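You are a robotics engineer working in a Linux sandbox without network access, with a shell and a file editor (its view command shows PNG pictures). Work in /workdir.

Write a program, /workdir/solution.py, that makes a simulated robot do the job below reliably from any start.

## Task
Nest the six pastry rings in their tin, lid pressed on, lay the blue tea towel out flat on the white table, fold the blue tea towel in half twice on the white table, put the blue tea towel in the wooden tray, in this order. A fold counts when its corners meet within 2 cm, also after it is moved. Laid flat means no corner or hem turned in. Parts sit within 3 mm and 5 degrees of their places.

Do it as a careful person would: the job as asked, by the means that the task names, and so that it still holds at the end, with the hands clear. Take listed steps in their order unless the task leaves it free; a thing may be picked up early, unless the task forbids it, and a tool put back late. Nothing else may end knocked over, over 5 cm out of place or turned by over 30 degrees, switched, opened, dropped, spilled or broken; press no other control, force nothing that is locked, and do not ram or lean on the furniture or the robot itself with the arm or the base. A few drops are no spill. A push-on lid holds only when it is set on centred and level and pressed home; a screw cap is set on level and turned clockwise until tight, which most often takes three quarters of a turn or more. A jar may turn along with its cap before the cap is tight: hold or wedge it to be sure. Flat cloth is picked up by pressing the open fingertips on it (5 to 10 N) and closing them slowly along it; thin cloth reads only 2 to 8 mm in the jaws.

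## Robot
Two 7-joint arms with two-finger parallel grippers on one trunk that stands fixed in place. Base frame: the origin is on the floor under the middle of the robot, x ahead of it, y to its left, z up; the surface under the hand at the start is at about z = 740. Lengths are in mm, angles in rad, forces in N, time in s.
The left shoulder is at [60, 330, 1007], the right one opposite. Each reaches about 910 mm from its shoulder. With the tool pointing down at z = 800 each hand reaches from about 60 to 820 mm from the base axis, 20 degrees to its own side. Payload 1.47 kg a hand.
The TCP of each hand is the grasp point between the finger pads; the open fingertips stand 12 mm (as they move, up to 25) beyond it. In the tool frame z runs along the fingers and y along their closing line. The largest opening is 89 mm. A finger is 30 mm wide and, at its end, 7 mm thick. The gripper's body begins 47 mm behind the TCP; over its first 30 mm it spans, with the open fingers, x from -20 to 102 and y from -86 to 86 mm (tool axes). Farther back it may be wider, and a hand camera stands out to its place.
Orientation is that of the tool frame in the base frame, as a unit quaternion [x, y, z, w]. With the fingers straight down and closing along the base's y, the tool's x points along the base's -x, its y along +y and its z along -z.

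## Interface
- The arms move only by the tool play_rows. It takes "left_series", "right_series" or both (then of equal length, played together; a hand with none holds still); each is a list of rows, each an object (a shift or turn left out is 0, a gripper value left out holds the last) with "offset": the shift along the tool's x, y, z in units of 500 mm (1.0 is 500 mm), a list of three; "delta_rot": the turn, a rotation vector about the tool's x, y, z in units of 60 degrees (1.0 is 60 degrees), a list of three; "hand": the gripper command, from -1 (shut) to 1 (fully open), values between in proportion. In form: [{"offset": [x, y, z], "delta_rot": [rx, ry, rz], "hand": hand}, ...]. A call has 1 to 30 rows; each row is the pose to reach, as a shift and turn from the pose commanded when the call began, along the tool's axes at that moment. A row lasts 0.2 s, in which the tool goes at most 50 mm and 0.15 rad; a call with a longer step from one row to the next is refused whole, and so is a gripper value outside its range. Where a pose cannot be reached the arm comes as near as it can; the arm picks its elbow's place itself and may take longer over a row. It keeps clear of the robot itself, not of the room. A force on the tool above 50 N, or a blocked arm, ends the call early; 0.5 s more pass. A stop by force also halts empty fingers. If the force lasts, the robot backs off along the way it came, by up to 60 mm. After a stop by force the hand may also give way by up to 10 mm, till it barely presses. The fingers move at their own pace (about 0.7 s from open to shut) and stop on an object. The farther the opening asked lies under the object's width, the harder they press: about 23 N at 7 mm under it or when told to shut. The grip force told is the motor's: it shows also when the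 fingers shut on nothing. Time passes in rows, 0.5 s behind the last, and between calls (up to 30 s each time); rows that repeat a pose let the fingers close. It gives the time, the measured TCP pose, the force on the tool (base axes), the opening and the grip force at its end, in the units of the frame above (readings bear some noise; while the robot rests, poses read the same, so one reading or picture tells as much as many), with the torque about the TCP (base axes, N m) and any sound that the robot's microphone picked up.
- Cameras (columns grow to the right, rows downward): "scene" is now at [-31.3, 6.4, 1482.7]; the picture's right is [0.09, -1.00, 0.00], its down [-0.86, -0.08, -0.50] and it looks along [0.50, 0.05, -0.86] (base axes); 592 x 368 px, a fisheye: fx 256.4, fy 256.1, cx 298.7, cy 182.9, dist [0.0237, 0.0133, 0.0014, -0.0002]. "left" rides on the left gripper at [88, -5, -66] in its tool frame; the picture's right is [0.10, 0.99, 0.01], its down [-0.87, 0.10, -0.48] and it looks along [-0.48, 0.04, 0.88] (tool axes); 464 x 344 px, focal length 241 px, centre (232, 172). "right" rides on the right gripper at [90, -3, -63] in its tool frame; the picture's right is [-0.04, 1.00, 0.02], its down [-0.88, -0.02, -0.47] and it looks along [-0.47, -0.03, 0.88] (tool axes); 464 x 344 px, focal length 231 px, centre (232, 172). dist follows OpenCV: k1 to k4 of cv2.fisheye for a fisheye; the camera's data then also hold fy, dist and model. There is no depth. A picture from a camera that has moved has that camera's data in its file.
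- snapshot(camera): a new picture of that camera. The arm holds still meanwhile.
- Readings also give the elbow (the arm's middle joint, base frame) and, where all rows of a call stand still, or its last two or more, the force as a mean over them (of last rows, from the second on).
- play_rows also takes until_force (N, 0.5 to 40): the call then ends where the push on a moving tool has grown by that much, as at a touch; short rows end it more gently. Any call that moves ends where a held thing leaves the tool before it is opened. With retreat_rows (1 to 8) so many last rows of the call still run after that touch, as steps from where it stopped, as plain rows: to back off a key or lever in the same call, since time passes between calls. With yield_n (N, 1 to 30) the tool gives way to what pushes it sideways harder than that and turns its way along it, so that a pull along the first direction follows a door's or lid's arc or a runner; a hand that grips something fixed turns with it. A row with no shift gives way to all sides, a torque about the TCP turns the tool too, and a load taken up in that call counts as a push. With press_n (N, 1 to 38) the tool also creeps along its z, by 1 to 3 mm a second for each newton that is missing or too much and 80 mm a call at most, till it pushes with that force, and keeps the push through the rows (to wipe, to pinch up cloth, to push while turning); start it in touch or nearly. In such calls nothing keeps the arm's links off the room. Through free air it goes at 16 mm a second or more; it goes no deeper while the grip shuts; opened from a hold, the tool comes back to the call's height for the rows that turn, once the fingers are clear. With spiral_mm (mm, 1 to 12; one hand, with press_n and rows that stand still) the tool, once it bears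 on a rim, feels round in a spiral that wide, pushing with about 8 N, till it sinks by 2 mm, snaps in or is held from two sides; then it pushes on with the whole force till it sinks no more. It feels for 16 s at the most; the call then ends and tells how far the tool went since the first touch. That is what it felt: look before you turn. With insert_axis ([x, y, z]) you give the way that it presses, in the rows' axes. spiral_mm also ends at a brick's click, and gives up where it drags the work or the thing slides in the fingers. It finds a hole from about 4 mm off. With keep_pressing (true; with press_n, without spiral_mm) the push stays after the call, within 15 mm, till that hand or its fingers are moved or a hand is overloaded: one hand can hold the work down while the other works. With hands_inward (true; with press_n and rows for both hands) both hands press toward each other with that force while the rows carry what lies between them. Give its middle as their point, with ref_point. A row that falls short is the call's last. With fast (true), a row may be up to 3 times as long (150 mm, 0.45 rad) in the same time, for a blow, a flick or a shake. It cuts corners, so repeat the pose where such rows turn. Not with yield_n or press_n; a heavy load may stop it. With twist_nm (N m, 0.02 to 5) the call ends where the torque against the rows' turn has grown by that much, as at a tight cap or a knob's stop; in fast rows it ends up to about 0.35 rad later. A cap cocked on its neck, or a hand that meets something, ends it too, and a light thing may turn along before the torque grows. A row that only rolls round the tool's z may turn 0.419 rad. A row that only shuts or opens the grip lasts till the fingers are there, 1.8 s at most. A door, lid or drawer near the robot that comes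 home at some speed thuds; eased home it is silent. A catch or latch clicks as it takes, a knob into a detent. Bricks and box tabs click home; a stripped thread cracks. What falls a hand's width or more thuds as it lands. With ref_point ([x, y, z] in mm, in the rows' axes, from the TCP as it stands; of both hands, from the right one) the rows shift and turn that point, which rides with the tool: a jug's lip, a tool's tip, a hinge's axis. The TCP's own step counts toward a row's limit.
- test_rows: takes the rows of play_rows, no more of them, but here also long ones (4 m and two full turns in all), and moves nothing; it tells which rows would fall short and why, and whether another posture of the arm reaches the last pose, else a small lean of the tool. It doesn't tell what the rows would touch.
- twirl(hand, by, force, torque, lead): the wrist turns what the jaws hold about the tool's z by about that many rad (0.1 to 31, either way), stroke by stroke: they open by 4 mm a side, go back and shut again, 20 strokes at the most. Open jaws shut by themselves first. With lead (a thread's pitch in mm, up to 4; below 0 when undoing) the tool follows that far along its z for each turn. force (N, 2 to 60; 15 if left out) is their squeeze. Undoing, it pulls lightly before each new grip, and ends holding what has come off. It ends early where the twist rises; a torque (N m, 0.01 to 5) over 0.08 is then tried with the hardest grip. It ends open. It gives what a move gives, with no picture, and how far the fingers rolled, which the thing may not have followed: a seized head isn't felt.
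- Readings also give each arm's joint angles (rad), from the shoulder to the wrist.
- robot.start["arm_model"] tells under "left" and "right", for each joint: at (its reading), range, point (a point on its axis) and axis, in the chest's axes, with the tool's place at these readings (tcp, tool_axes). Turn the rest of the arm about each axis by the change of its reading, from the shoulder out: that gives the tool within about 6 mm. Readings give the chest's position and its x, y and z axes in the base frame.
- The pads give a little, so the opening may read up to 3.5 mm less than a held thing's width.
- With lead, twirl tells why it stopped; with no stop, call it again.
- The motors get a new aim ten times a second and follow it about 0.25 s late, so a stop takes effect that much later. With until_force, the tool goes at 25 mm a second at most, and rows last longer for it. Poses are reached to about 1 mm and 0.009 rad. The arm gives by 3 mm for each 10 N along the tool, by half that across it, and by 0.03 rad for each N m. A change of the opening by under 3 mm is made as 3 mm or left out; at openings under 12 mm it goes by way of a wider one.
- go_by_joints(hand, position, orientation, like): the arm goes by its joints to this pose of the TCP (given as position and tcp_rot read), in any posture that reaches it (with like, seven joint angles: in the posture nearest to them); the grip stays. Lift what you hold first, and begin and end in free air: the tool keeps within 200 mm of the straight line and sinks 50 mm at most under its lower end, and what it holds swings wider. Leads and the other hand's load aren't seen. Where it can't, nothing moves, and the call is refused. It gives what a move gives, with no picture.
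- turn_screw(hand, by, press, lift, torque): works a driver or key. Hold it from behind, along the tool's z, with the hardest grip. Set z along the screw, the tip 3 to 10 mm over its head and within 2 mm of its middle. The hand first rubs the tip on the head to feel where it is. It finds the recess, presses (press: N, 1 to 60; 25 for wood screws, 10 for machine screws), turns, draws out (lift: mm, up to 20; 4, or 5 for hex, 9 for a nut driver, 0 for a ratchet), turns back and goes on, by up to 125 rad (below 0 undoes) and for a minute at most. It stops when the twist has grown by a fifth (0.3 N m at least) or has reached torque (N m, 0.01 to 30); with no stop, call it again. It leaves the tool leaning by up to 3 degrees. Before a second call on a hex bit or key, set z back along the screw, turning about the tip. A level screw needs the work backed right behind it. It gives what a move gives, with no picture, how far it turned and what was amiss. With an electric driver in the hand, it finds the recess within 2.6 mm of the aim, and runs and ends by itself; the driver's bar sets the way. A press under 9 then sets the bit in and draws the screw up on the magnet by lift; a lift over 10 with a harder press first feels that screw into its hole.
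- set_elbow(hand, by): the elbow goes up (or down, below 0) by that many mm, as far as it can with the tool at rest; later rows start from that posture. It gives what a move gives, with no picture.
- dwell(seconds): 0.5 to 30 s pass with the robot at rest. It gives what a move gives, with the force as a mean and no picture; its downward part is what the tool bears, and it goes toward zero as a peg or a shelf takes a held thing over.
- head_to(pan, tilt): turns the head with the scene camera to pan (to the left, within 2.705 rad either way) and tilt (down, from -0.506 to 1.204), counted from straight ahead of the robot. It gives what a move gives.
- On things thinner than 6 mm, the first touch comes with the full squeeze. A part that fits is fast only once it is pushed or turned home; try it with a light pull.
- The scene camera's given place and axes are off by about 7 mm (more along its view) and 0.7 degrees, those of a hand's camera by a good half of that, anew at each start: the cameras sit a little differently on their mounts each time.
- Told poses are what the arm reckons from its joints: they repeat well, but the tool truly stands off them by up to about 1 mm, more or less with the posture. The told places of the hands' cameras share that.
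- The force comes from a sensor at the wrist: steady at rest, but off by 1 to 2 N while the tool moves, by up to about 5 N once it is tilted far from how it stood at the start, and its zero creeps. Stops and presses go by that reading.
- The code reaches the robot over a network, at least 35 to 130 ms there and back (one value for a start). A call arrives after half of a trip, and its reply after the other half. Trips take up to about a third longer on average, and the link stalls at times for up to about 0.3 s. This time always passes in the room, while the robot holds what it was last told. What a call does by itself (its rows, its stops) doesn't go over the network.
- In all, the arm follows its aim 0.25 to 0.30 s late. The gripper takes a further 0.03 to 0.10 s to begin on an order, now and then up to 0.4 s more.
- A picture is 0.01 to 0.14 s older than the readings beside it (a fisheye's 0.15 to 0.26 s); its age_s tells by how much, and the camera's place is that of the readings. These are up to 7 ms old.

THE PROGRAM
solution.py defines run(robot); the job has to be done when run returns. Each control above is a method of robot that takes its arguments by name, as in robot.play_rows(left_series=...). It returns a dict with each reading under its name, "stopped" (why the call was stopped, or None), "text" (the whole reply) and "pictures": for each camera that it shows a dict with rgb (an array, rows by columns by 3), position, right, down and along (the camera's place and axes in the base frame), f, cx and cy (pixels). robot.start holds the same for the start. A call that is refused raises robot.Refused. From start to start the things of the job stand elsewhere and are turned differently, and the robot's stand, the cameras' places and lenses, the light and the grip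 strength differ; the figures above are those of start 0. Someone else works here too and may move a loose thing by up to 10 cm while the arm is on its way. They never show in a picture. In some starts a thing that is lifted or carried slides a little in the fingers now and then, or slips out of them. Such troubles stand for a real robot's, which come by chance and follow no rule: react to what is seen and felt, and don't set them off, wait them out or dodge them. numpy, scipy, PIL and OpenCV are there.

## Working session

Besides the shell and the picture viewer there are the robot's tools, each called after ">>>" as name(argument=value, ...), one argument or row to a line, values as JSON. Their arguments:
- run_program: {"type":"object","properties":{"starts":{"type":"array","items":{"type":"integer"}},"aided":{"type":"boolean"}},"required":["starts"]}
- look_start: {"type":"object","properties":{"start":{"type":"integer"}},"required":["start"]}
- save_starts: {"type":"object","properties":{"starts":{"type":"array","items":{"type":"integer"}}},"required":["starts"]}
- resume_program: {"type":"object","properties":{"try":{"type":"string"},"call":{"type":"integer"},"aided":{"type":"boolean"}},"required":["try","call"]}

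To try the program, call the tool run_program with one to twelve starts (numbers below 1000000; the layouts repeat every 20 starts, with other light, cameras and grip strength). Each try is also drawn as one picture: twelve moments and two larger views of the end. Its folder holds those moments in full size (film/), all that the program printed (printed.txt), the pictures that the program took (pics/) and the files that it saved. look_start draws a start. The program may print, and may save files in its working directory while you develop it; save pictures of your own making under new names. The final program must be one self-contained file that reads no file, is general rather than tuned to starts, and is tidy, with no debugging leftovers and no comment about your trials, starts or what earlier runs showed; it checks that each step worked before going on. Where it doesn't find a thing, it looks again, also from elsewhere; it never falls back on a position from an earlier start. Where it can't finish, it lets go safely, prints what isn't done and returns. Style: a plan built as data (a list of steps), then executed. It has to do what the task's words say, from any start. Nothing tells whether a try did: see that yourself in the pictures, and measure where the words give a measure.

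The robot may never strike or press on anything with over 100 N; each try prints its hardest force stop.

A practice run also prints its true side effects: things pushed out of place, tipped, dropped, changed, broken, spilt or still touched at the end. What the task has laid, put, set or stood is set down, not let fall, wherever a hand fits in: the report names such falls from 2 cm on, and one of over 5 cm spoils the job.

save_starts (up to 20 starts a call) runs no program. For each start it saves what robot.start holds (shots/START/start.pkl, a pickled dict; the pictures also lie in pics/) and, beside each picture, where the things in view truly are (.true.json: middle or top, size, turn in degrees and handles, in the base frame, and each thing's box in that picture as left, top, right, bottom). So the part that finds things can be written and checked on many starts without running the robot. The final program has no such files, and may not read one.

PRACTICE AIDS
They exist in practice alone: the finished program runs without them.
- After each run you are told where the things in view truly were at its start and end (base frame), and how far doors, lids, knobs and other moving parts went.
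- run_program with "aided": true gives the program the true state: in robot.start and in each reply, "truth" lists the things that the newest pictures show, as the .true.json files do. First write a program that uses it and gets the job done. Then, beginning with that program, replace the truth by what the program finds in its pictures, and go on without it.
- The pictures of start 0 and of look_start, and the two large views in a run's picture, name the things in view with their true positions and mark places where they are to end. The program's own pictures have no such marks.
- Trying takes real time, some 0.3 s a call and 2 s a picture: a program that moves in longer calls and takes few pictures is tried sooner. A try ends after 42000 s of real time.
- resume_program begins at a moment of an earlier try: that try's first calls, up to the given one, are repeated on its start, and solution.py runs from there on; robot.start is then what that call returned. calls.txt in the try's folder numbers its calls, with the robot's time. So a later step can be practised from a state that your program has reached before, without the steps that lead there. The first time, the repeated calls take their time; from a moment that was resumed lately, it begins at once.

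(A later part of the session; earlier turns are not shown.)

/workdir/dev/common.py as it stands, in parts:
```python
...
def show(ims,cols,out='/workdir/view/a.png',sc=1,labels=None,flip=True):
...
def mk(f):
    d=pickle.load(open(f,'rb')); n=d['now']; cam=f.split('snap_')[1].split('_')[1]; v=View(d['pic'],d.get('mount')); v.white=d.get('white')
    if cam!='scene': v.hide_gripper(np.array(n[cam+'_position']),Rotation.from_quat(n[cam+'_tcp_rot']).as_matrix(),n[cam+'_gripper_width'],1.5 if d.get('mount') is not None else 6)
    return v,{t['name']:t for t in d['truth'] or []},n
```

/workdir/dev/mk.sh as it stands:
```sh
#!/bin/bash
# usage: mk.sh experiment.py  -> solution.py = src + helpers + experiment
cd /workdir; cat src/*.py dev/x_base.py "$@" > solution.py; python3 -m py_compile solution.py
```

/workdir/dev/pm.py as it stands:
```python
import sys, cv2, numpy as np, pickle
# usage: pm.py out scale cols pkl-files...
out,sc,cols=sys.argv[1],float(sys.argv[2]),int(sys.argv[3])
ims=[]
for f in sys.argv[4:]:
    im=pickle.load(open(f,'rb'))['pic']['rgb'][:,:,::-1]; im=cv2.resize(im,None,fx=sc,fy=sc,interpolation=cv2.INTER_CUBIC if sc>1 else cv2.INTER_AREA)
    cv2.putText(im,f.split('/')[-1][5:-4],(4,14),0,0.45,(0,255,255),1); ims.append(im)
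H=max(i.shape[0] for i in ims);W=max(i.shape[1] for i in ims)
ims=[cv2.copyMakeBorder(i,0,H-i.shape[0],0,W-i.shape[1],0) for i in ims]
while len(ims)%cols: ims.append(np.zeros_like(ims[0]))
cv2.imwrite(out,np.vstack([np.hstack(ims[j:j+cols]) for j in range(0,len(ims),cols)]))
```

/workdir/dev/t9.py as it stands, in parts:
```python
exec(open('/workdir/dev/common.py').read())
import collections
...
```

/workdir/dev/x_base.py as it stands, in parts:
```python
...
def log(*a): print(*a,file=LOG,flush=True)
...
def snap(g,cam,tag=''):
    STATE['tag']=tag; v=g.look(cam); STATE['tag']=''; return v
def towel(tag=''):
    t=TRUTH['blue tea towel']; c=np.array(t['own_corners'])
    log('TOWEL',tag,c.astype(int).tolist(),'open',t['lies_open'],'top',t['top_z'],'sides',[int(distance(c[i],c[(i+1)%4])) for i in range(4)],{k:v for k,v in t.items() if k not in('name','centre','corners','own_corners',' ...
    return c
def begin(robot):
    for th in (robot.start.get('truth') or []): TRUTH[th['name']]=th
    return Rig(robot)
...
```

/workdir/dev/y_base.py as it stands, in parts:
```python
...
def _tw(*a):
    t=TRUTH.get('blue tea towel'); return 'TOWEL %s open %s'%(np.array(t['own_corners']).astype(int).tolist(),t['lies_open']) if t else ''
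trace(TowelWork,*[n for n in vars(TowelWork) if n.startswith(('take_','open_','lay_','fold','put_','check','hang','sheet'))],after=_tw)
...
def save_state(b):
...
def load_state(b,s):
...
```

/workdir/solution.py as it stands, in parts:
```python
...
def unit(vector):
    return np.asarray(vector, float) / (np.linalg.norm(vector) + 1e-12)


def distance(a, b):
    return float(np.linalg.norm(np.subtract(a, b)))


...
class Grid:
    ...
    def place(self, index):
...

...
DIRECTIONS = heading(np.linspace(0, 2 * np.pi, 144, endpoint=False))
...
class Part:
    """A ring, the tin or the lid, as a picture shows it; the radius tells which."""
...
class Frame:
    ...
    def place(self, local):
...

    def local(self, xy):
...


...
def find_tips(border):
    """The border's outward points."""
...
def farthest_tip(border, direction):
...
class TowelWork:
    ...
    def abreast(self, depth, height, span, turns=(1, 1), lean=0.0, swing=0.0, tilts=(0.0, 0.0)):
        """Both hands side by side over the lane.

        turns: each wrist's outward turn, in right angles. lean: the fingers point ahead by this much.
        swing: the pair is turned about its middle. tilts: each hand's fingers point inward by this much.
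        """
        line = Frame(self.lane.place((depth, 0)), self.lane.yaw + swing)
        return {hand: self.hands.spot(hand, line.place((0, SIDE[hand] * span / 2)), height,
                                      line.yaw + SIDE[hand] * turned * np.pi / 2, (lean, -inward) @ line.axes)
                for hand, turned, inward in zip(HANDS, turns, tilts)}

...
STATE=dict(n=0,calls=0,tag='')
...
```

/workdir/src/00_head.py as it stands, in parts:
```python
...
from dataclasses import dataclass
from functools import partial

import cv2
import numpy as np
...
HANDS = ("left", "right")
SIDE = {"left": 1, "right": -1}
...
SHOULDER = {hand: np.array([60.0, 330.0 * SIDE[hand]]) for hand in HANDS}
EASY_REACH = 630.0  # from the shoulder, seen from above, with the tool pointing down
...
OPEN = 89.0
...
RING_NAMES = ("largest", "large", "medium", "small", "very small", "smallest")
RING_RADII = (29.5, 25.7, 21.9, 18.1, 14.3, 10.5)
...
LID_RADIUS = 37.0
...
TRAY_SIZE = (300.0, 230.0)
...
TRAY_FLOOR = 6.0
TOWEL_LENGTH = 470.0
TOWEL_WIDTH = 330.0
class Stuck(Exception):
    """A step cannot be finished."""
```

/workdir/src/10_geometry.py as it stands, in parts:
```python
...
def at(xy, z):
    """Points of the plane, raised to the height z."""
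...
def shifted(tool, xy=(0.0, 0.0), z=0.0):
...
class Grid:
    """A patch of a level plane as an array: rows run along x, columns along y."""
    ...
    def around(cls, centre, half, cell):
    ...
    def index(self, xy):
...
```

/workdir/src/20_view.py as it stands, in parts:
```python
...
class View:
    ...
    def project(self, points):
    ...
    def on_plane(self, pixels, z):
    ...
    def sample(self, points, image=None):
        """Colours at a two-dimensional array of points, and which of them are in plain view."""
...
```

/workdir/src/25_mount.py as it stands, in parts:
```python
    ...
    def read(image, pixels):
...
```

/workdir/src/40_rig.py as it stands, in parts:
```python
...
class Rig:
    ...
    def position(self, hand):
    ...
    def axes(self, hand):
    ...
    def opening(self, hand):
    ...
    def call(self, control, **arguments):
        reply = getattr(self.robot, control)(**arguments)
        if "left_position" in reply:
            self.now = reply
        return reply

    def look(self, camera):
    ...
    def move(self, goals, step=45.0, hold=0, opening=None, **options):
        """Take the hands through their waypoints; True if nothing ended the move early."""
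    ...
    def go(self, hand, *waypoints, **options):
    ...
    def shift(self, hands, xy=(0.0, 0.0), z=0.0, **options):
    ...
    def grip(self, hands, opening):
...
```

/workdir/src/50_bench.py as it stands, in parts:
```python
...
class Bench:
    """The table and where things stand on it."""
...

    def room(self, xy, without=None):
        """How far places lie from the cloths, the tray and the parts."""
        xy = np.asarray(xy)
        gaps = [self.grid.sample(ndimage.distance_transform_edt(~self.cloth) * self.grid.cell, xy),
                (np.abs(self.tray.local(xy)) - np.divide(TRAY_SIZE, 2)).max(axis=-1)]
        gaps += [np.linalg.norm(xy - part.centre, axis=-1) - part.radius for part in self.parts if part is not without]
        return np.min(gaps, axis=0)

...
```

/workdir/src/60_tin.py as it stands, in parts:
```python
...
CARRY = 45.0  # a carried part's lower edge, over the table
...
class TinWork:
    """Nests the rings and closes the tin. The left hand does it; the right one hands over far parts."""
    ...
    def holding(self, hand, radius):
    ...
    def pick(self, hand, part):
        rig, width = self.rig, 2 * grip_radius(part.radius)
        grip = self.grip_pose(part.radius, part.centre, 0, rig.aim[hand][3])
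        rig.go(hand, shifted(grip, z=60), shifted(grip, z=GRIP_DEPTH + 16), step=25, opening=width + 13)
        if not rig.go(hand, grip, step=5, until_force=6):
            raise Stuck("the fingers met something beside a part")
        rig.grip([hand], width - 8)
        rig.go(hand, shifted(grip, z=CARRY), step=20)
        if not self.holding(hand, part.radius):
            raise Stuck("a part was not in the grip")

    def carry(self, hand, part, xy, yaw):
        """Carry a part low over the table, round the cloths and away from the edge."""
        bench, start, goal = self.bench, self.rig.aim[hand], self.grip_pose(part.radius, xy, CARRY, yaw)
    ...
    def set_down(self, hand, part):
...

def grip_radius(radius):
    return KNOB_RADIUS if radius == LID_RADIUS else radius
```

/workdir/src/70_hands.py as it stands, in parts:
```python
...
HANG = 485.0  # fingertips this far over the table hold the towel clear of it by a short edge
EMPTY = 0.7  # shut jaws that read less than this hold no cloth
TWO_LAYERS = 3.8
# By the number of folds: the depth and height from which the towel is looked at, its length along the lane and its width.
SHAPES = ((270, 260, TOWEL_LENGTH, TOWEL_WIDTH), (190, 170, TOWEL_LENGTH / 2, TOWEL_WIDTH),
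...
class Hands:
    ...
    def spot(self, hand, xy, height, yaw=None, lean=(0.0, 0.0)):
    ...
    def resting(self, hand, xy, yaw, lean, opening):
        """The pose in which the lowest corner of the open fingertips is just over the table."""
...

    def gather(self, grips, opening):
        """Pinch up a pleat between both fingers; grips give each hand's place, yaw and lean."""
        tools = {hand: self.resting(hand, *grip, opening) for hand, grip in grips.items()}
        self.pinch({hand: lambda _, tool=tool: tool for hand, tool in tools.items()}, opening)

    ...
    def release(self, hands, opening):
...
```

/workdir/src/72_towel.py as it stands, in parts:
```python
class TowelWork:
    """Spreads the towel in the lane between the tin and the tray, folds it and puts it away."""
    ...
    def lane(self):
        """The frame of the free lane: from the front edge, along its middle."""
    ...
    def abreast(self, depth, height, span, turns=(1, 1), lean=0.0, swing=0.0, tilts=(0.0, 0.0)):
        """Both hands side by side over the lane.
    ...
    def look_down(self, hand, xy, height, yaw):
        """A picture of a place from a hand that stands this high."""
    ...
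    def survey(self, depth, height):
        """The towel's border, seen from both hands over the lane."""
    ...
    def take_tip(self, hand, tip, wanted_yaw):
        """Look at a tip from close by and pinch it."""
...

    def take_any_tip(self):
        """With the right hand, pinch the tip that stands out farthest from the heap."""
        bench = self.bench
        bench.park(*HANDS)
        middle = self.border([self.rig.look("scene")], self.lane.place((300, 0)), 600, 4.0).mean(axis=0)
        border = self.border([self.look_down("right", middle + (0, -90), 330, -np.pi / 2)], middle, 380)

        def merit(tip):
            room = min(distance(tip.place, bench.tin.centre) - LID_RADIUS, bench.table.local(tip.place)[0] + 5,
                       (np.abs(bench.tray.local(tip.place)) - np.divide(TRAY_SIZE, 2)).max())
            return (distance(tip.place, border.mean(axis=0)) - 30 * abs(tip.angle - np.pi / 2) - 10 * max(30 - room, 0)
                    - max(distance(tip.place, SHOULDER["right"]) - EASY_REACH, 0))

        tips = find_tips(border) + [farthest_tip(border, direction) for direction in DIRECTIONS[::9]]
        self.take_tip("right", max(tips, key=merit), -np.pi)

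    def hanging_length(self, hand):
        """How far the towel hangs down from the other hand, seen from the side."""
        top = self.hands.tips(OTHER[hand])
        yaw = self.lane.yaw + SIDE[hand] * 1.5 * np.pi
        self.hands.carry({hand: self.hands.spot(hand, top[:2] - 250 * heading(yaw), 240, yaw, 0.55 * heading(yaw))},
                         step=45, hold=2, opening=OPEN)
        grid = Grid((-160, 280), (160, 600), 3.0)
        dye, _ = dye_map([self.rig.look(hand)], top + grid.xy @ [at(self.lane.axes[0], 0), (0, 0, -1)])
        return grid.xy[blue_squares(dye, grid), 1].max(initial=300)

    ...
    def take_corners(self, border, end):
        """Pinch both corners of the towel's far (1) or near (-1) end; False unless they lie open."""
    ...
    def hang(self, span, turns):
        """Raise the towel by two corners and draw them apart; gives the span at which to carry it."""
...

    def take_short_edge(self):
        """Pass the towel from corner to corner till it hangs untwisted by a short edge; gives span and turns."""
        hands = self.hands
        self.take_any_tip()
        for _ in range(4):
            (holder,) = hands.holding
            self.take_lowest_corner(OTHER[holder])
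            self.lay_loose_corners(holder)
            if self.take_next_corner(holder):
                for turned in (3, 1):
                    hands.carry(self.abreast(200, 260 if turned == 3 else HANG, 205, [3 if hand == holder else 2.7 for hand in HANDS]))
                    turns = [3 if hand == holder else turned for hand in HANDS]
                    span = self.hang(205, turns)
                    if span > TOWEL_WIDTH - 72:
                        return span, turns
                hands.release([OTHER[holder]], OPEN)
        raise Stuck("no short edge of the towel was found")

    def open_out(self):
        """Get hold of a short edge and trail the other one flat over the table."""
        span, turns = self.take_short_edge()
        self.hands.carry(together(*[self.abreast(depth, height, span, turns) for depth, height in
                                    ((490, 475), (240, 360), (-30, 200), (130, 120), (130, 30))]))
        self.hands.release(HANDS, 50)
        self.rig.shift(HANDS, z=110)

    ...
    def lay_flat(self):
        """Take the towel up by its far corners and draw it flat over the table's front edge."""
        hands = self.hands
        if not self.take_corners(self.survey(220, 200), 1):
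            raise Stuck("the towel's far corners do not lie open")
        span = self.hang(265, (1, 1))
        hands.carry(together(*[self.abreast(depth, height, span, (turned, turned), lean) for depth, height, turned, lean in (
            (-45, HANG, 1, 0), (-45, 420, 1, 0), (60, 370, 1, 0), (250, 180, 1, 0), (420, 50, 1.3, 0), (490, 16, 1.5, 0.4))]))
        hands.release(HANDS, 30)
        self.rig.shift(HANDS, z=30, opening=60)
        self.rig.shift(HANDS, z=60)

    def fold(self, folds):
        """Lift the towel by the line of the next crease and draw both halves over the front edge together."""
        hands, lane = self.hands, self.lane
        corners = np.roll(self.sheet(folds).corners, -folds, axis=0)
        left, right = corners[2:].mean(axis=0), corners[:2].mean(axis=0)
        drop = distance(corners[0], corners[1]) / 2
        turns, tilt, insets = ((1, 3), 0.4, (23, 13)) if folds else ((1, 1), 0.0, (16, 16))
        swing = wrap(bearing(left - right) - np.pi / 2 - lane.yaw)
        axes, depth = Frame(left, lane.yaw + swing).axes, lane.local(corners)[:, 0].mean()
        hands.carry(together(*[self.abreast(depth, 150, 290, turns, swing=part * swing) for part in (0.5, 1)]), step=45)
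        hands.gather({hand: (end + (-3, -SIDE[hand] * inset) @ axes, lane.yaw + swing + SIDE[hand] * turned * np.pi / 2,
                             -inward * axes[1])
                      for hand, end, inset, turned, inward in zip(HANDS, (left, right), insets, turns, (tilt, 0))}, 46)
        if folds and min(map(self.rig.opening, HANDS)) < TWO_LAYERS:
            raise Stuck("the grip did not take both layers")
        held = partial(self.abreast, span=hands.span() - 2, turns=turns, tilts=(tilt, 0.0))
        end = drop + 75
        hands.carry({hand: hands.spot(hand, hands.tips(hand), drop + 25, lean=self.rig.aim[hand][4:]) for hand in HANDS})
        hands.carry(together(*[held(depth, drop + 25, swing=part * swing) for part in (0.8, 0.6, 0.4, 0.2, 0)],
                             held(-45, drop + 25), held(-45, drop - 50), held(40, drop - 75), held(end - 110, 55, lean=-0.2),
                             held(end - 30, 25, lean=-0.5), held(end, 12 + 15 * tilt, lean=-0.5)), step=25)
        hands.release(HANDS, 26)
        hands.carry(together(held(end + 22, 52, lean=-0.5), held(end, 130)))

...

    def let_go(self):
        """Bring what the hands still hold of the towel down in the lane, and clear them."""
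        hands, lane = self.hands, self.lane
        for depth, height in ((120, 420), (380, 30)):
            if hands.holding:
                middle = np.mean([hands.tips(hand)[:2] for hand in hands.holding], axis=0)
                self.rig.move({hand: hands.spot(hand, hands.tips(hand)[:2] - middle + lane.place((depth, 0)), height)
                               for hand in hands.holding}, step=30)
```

View /workdir/view/a.png

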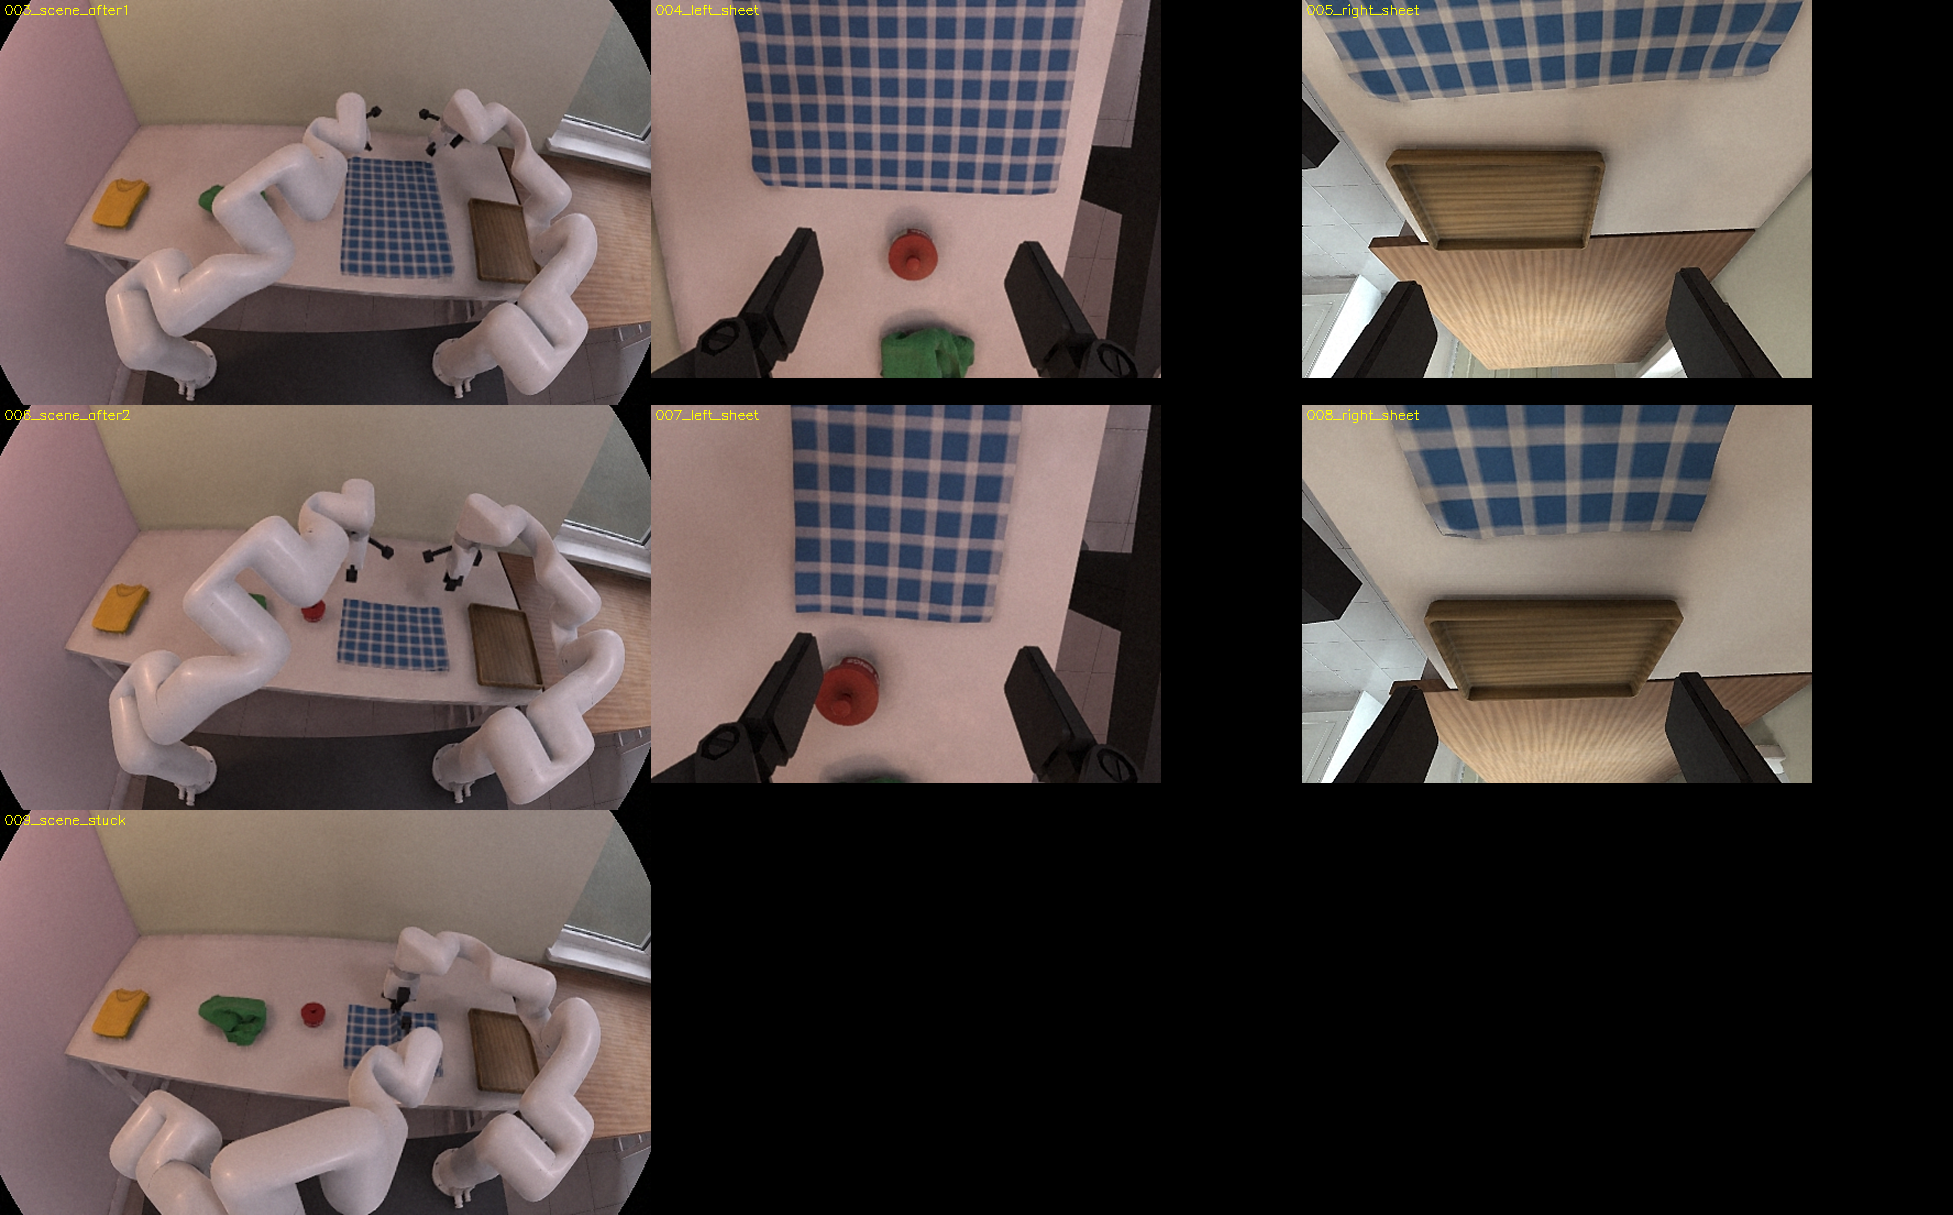

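```bash
cd /workdir && sed -i 's/(lean, -inward) @ line.axes/(lean, -SIDE[hand] * inward) @ line.axes/' src/72_towel.py && python3 - <<'E'
exec(open('/workdir/dev/common.py').read())
ims=[]
for f,ks in (('runs/034_start10/snap_004_left_sheet.pkl',(0,3)),('runs/034_start10/snap_005_right_sheet.pkl',(1,2)),('runs/034_start10/snap_007_left_sheet.pkl',(0,)),('runs/034_start10/snap_008_right_sheet.pkl',(1,))):
    v,t,n=mk(f); c=np.array(t['blue tea towel']['own_corners'])
    for k in ks:
        G=Grid.around(c[k],50,0.3); im,_=v.sample(at(G.xy,741)); im=np.clip(im*1.5,0,255).astype(np.uint8).copy()
        i=G.index(v.on_plane(v.project(c[k]),741)); cv2.circle(im,(int(i[1]),int(i[0])),3,(255,0,0),-1); ims.append(im)
show(ims,3)
E
S=$(grep -h '^STATE' runs/034_start10/log.txt | tail -1 | cut -d' ' -f3-)
cat > dev/y5.py <<F
def run(robot):
    begin(robot); b=Bench(robot); w=TowelWork(b); load_state(b,$S); save_state(b); g=b.rig
    snap(g,'left','p'); snap(g,'right','p')
    g.move({'left':shifted(g.aim['left'],(4,0),40),'right':shifted(g.aim['right'],z=40)}); snap(g,'left','p'); snap(g,'right','p'); towel('40')
    g.shift(HANDS,z=130,step=25); snap(g,'left','p'); snap(g,'scene','p'); towel('up'); log(g.opening('left'),g.opening('right'))
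F
bash dev/mk.sh dev/y_base.py dev/y5.py; tail -3 runs/034_start10/calls.txt
```

```text
252 454.7 s play_rows
253 455.5 s play_rows
254 455.6 s snapshot
```

View /workdir/view/a.png

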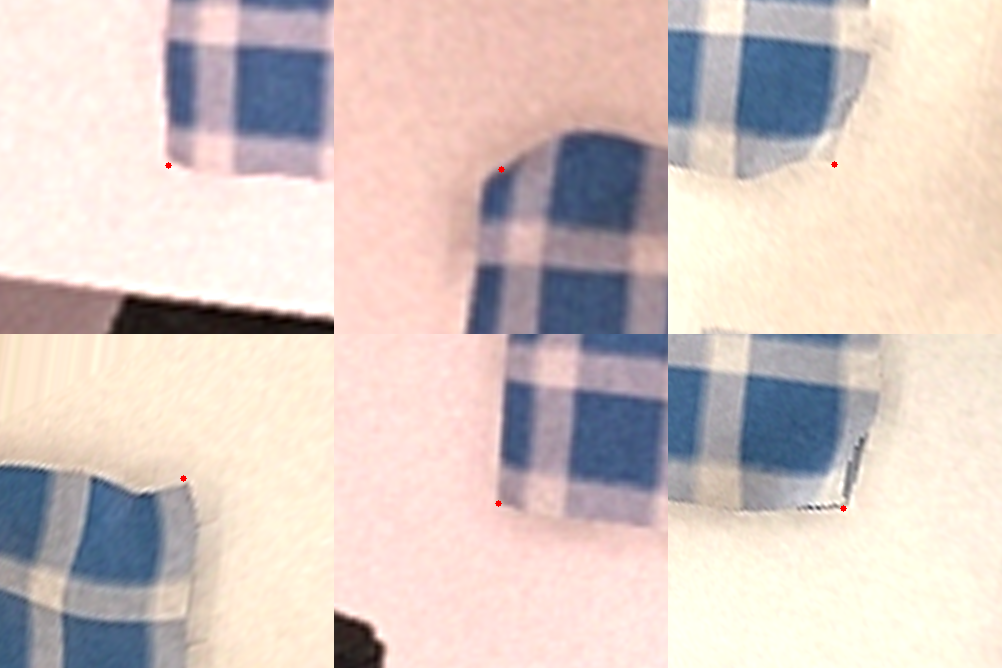

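>>> resume_program(
  try="034_start10",
  call=253,
  aided=true,
)

```text
start 10: the program ran to its end; ended at 459 s after 8 calls; force stops 0; side effects: blue towel is still touched; picture: runs/035_start10/film.png
truly, at the start (base frame, mm): smallest pastry ring middle [294.0, -119.0, 754.0], turned -157.0 degrees; very small pastry ring middle [364.0, -86.0, 754.0], turned 152.0 degrees; small pastry ring middle [524.0, 116.0, 754.0], turned -133.0 degrees; medium pastry ring middle [355.0, -296.0, 754.0], turned -104.0 degrees; large pastry ring middle [273.0, -365.0, 754.0], turned -139.0 degrees; largest pastry ring middle [357.0, -389.0, 754.0], turned -74.0 degrees; tin lid middle [416.0, 15.0, 753.0], turned 115.0 degrees; blue tea towel middle [555.0, -281.0, 761.0], its own corners [[648.0, -175.0, 740.0], [645.0, -254.0, 767.0], [447.0, -386.0, 742.0], [611.0, -255.0, 777.0]], 19% lying open; white table top [651.0, 106.0, 739.0], turned -97.0 degrees; linen tray top [411.0, -588.0, 745.0], turned -100.0 degrees; ring tin middle [551.0, 29.0, 758.0], turned -68.0 degrees; green t-shirt middle [564.0, 298.0, 767.0], its own corners (two of the hem, then the upper outer ends) [[608.0, 234.0, 740.0], [525.0, 282.0, 740.0], [635.0, 349.0, 740.0], [613.0, 309.0, 775.0]], the middle of its top edge [604.0, 319.0, 768.0], 22% lying open
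truly, at the end (base frame, mm): tin lid middle [556.0, 29.0, 783.0], turned 115.0 degrees; blue tea towel middle [471.0, -219.0, 855.0], its own corners [[360.0, -184.0, 783.0], [366.0, -197.0, 789.0], [366.0, -187.0, 779.0], [376.0, -188.0, 774.0]], 7% lying open; white table top [651.0, 106.0, 739.0], turned -97.0 degrees; linen tray top [411.0, -588.0, 745.0], turned -100.0 degrees; ring tin middle [556.0, 29.0, 758.0], turned -68.0 degrees; wooden tray middle [411.0, -588.0, 754.0], turned -100.0 degrees
```

```bash
cd /workdir; cut -c1-200 runs/035*/log.txt | grep -v -E "snap|STATE"; python3 dev/pm.py view/a.png 0.9 3 runs/035*/snap*
```

```text
  #3 play 1  t=457 real 4.8    ('l', [371.9, -206.4, 824.7], [0.4, 0.7, -0.2], 2.5) ('r', [574.8, -234.9, 822.7], [0.1, 0.6, -0.9], 4.0)
TOWEL 40 [[374, -82, 743], [344, -315, 744], [343, -327, 740], [381, -79, 742]] open 0.38 top 814.0 sides [234, 12, 250, 7] {}
  #6 play 6  t=459 real 9.4    ('l', [371.9, -205.6, 954.9], [0.3, 0.3, -0.6], 2.5) ('r', [573.7, -234.0, 953.1], [0.0, 0.1, -0.8], 4.0)
TOWEL up [[360, -183, 783], [366, -195, 789], [367, -184, 779], [377, -186, 774]] open 0.07 top 945.0 sides [14, 14, 11, 19] {}
2.5 4.0
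```

View /workdir/view/a.png

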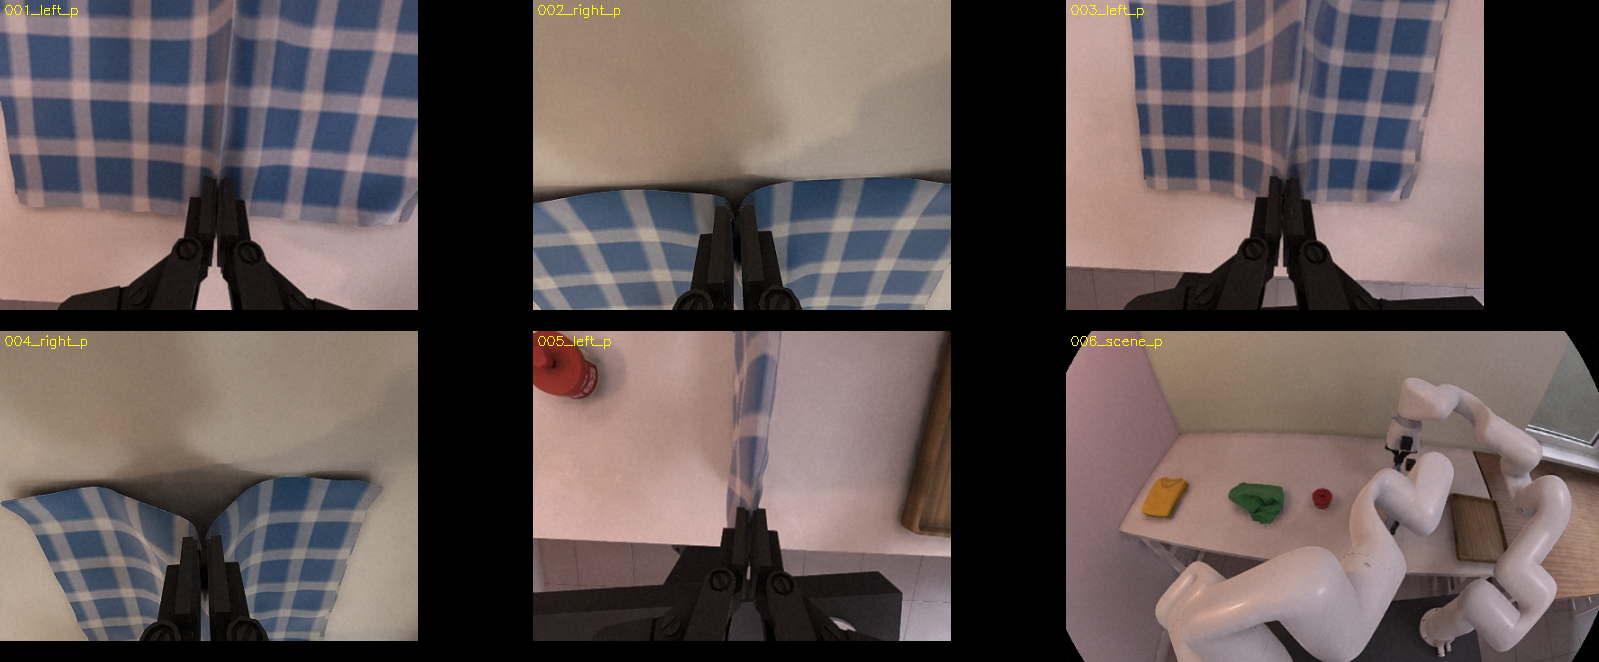

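```bash
cd /workdir && python3 - <<'E'
s=open('src/72_towel.py').read()
s=s.replace('''        if folds and min(map(self.rig.opening, HANDS)) < TWO_LAYERS:
            raise Stuck("the grip did not take both layers")
''','')
s=s.replace('''        held = partial(self.abreast, span=hands.span() - 2, turns=turns, tilts=(tilt, 0.0))
        end = drop + 75
        hands.carry({hand: hands.spot(hand, hands.tips(hand), drop + 25, lean=self.rig.aim[hand][4:]) for hand in HANDS})
''','''        held = partial(self.abreast, span=distance(left, right) - sum(insets) - 3, turns=turns, tilts=(tilt, 0.0))
        end = drop + 75
        hands.carry({hand: shifted(self.rig.aim[hand], -2 * SIDE[hand] * axes[1], drop - 20) for hand in HANDS})
''')
a=s.index('    def take_any_tip'); b=s.index('    def hanging_length')
s=s[:a]+'''    def take_any_tip(self, middle):
        """With the right hand, pinch the tip that stands out farthest from the heap, or else its middle."""
        bench = self.bench
        border = self.border([self.look_down("right", middle + (0, 10), 360, -np.pi / 2)], middle, 380)
        middle = border.mean(axis=0)

        def room(xy):
            return min(distance(xy, bench.tin.centre) - LID_RADIUS, bench.table.local(xy)[0] + 5, bench.off_tray(xy))

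        def merit(tip):
            return (distance(tip.place, middle) - 40 * abs(tip.angle - np.pi / 2)
                    - max(distance(tip.place, SHOULDER["right"]) - EASY_REACH, 0))

        tips = find_tips(border) + [farthest_tip(border, direction) for direction in DIRECTIONS[::9]]
        tips = [tip for tip in tips if room(tip.place) > 25]
        if tips:
            self.take_tip("right", max(tips, key=merit), -np.pi)
        else:
            self.hands.gather({"right": (middle, -np.pi / 2, (0.0, 0.0))}, 60, floor=TRAY_FLOOR + 5)

'''+s[b:]
s=s.replace('''    def take_short_edge(self):''','''    def take_short_edge(self, middle):''').replace("        self.take_any_tip()\n","        self.take_any_tip(middle)\n")
s=s.replace('''                for turned in (3, 1):
                    hands.carry(self.abreast(200, 260 if turned == 3 else HANG, 205, [3 if hand == holder else 2.7 for hand in HANDS]))
''','''                hands.carry(self.abreast(220, 220, 205, (2.7, 2.7)))
                for turned in (3, 1):
''')
s=s.replace('''        span, turns = self.take_short_edge()
''','''        self.bench.park(*HANDS)
        border = self.border([self.rig.look("scene")], self.lane.place((300, 0)), 600, 3.0)
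        nearly_flat = cv2.contourArea(border.astype(np.float32)) > 0.8 * TOWEL_LENGTH * TOWEL_WIDTH
        if nearly_flat and self.take_corners(self.survey(120, 200), -1):
            span, turns = self.hang(265, (1, 1)), (1, 1)
        else:
            self.bench.park("left")
            span, turns = self.take_short_edge(border.mean(axis=0))
''')
s=s.replace('''        self.rig.shift(HANDS, z=30, opening=60)
        self.rig.shift(HANDS, z=60)
''','''        self.rig.shift(HANDS, z=35, opening=60)

    def smooth_corners(self):
        """Stroke the two corners that were just let go outward."""
        hands = self.hands
        strokes = {}
        for hand in HANDS:
            outward, yaw = unit((1, SIDE[hand]) @ self.lane.axes), self.rig.aim[hand][3]
            strokes[hand] = [shifted(hands.resting(hand, hands.tips(hand)[:2] + way * outward, yaw, 0.15 * outward, 0), z=height)
                             for way, height in ((-35, 35), (-30, 1.5), (50, 1.5), (50, 80))]
        hands.carry({hand: stroke[0] for hand, stroke in strokes.items()}, step=12, opening=0)
        hands.carry(strokes, step=16)

    def spread(self):
        self.open_out()
        self.lay_flat()
        self.smooth_corners()
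''')
a=s.index('    def let_go')
s=s[:a]+'''    def let_go(self):
        """Bring what the hands still hold of the towel down in the lane, and clear them."""
        hands, rig = self.hands, self.rig

        def bring(depth, height):
            way = self.lane.place((depth, 0)) - np.mean([hands.tips(hand)[:2] for hand in hands.holding], axis=0)
            rig.move({hand: hands.spot(hand, hands.tips(hand)[:2] + way, height) for hand in hands.holding}, step=30)

        if any(hands.tips(hand)[2] > self.bench.z + 60 for hand in hands.holding):
            bring(150, 430)
            for hand in [hand for hand in hands.holding if rig.opening(hand) < EMPTY]:
                hands.release([hand], OPEN)
                self.bench.park(hand)
            if hands.holding:
                bring(380, 65 if len(hands.holding) == 2 else 35)
        if hands.holding:
            hands.release(list(hands.holding), 50)
        self.bench.park(*HANDS)


'''
open('src/72_towel.py','w').write(s)

s=open('src/70_hands.py').read()
s=s.replace("TWO_LAYERS = 3.8\n","")
s=s.replace("def gather(self, grips, opening):","def gather(self, grips, opening, floor=0.0):").replace("{hand: self.resting(hand, *grip, opening) for hand, grip in grips.items()}","{hand: shifted(self.resting(hand, *grip, opening), z=floor) for hand, grip in grips.items()}")
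open('src/70_hands.py','w').write(s)

s=open('src/50_bench.py').read()
s=s.replace('''    def room(self''','''    def off_tray(self, xy):
        return (np.abs(self.tray.local(xy)) - np.divide(TRAY_SIZE, 2)).max(axis=-1)

    def room(self''').replace('''self.grid.cell, xy),
                (np.abs(self.tray.local(xy)) - np.divide(TRAY_SIZE, 2)).max(axis=-1)]''','''self.grid.cell, xy), self.off_tray(xy)]''')
open('src/50_bench.py','w').write(s)

s=open('src/60_tin.py').read()
s=s.replace('''        rig.go(hand, shifted(grip, z=CARRY), step=20)
        if not self.holding(hand, part.radius):
''','''        if not self.holding(hand, part.radius):
            rig.grip([hand], width + 13)
        rig.go(hand, shifted(grip, z=CARRY), step=20)
        if not self.holding(hand, part.radius):
''')
s=s.replace('''

def grip_radius''','''
    def let_go(self):
        """Set down what a hand still holds, and forget where the tin stood."""
        self.tin = None
        for hand in HANDS:
            if self.rig.now[f"{hand}_grasp_force"] > 5 and self.rig.opening(hand) > 10:
                self.rig.shift([hand], z=40)
                self.set_down(hand, Part(self.rig.position(hand)[:2], self.rig.opening(hand) / 2, 0.0))


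def grip_radius''')
open('src/60_tin.py','w').write(s)
E
cat > src/90_plan.py <<'E'
# ---------------------------------------------------------------- the plan


@dataclass
class Step:
    """A step of the job. Its functions raise Stuck where they fail.

    check: looks whether the step's result holds; the steps without one test theirs as they go.
    """
    name: str
    work: Callable
    let_go: Callable
    tries: int
    check: Optional[Callable] = None


def make_plan(bench):
    tin, towel, park = TinWork(bench), TowelWork(bench), partial(bench.park, *HANDS)
    return [
        Step("look over the table", bench.explore, park, 3),
        *[Step(f"nest the {name} ring", partial(tin.nest, radius), tin.let_go, 7)
          for name, radius in zip(RING_NAMES, RING_RADII)],
        Step("press the lid on", tin.close, tin.let_go, 7),
        Step("lay the towel out flat", towel.spread, towel.let_go, 10, partial(towel.sheet, 0)),
        Step("fold the towel in half", partial(towel.fold, 0), towel.let_go, 5, partial(towel.sheet, 1)),
        Step("fold the towel in half again", partial(towel.fold, 1), towel.let_go, 5, partial(towel.sheet, 2)),
        Step("put the towel in the tray", towel.put_away, towel.let_go, 4, towel.check_put_away),
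        Step("clear the hands", park, park, 2),
    ]


def succeeds(step, action):
    try:
        if action:
            action()
    except Stuck as trouble:
        print(f"{step.name}: {trouble}")
        return False
    return True


def run(robot):
    """Work through the plan; after a failure, go on behind the last step whose result still holds."""
    plan, done = make_plan(Bench(robot)), 0
    while done < len(plan):
        step = plan[done]
        if succeeds(step, step.work) and succeeds(step, step.check):
            done += 1
            continue
        succeeds(step, step.let_go)
        step.tries -= 1
        if not step.tries:
            print("Not done:", "; ".join(step.name for step in plan[done:-1]))
            return
        while done and not succeeds(plan[done - 1], plan[done - 1].check):
            done -= 1
    print("Done.")
E
python3 - <<'E'
s=open('/workdir/src/00_head.py').read()
s=s.replace("from functools import partial\n","from functools import partial\nfrom typing import Callable, Optional\n")
open('/workdir/src/00_head.py','w').write(s)
s=open('/workdir/src/40_rig.py').read()
s=s.replace('''        reply = getattr(self.robot, control)(**arguments)
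''','''        try:
            reply = getattr(self.robot, control)(**arguments)
        except self.robot.Refused as refusal:
            raise Stuck(f"the robot refused: {refusal}") from refusal
''')
open('/workdir/src/40_rig.py','w').write(s)
E
cat > dev/y6.py <<'E'
# full plan with logging and a wall-clock limit
T0=time.time(); LIMIT=LIMIT_MIN*60
_succ=succeeds; _mk=make_plan; B=[]
class TimeUp(Exception): pass
def make_plan(b): B.append(b); return _mk(b)
def succeeds(step,action):
    b=B[0]
    if action is step.work:
        if time.time()-T0>LIMIT and 'flat' in step.name: raise TimeUp
        if 'flat' in step.name and len(B)==1: B.append(0); save_state(b)
        log('STEP',step.name,'call',STATE['calls'],'min %.0f'%((time.time()-T0)/60))
    try:
        if action: action()
    except Stuck as e:
        log('STUCK',e); print(step.name+':',str(e)[-70:]); return False
    return True
def _after(name,cams):
    f=getattr(TowelWork,name)
    def w(self,*a):
        r=f(self,*a)
        for c in cams: snap(self.rig,c,'after_'+name)
        towel(name); return r
    setattr(TowelWork,name,w)
_after('lay_flat',HANDS)
_run=run
def run(robot):
    try: _run(robot)
    except TimeUp: print('time up')
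E
echo "LIMIT_MIN=22" > dev/lim.py; bash dev/mk.sh dev/y_base.py dev/lim.py dev/y6.py; python3 -m pyflakes solution.py 2>/dev/null | head
```

```text
(no output)
```

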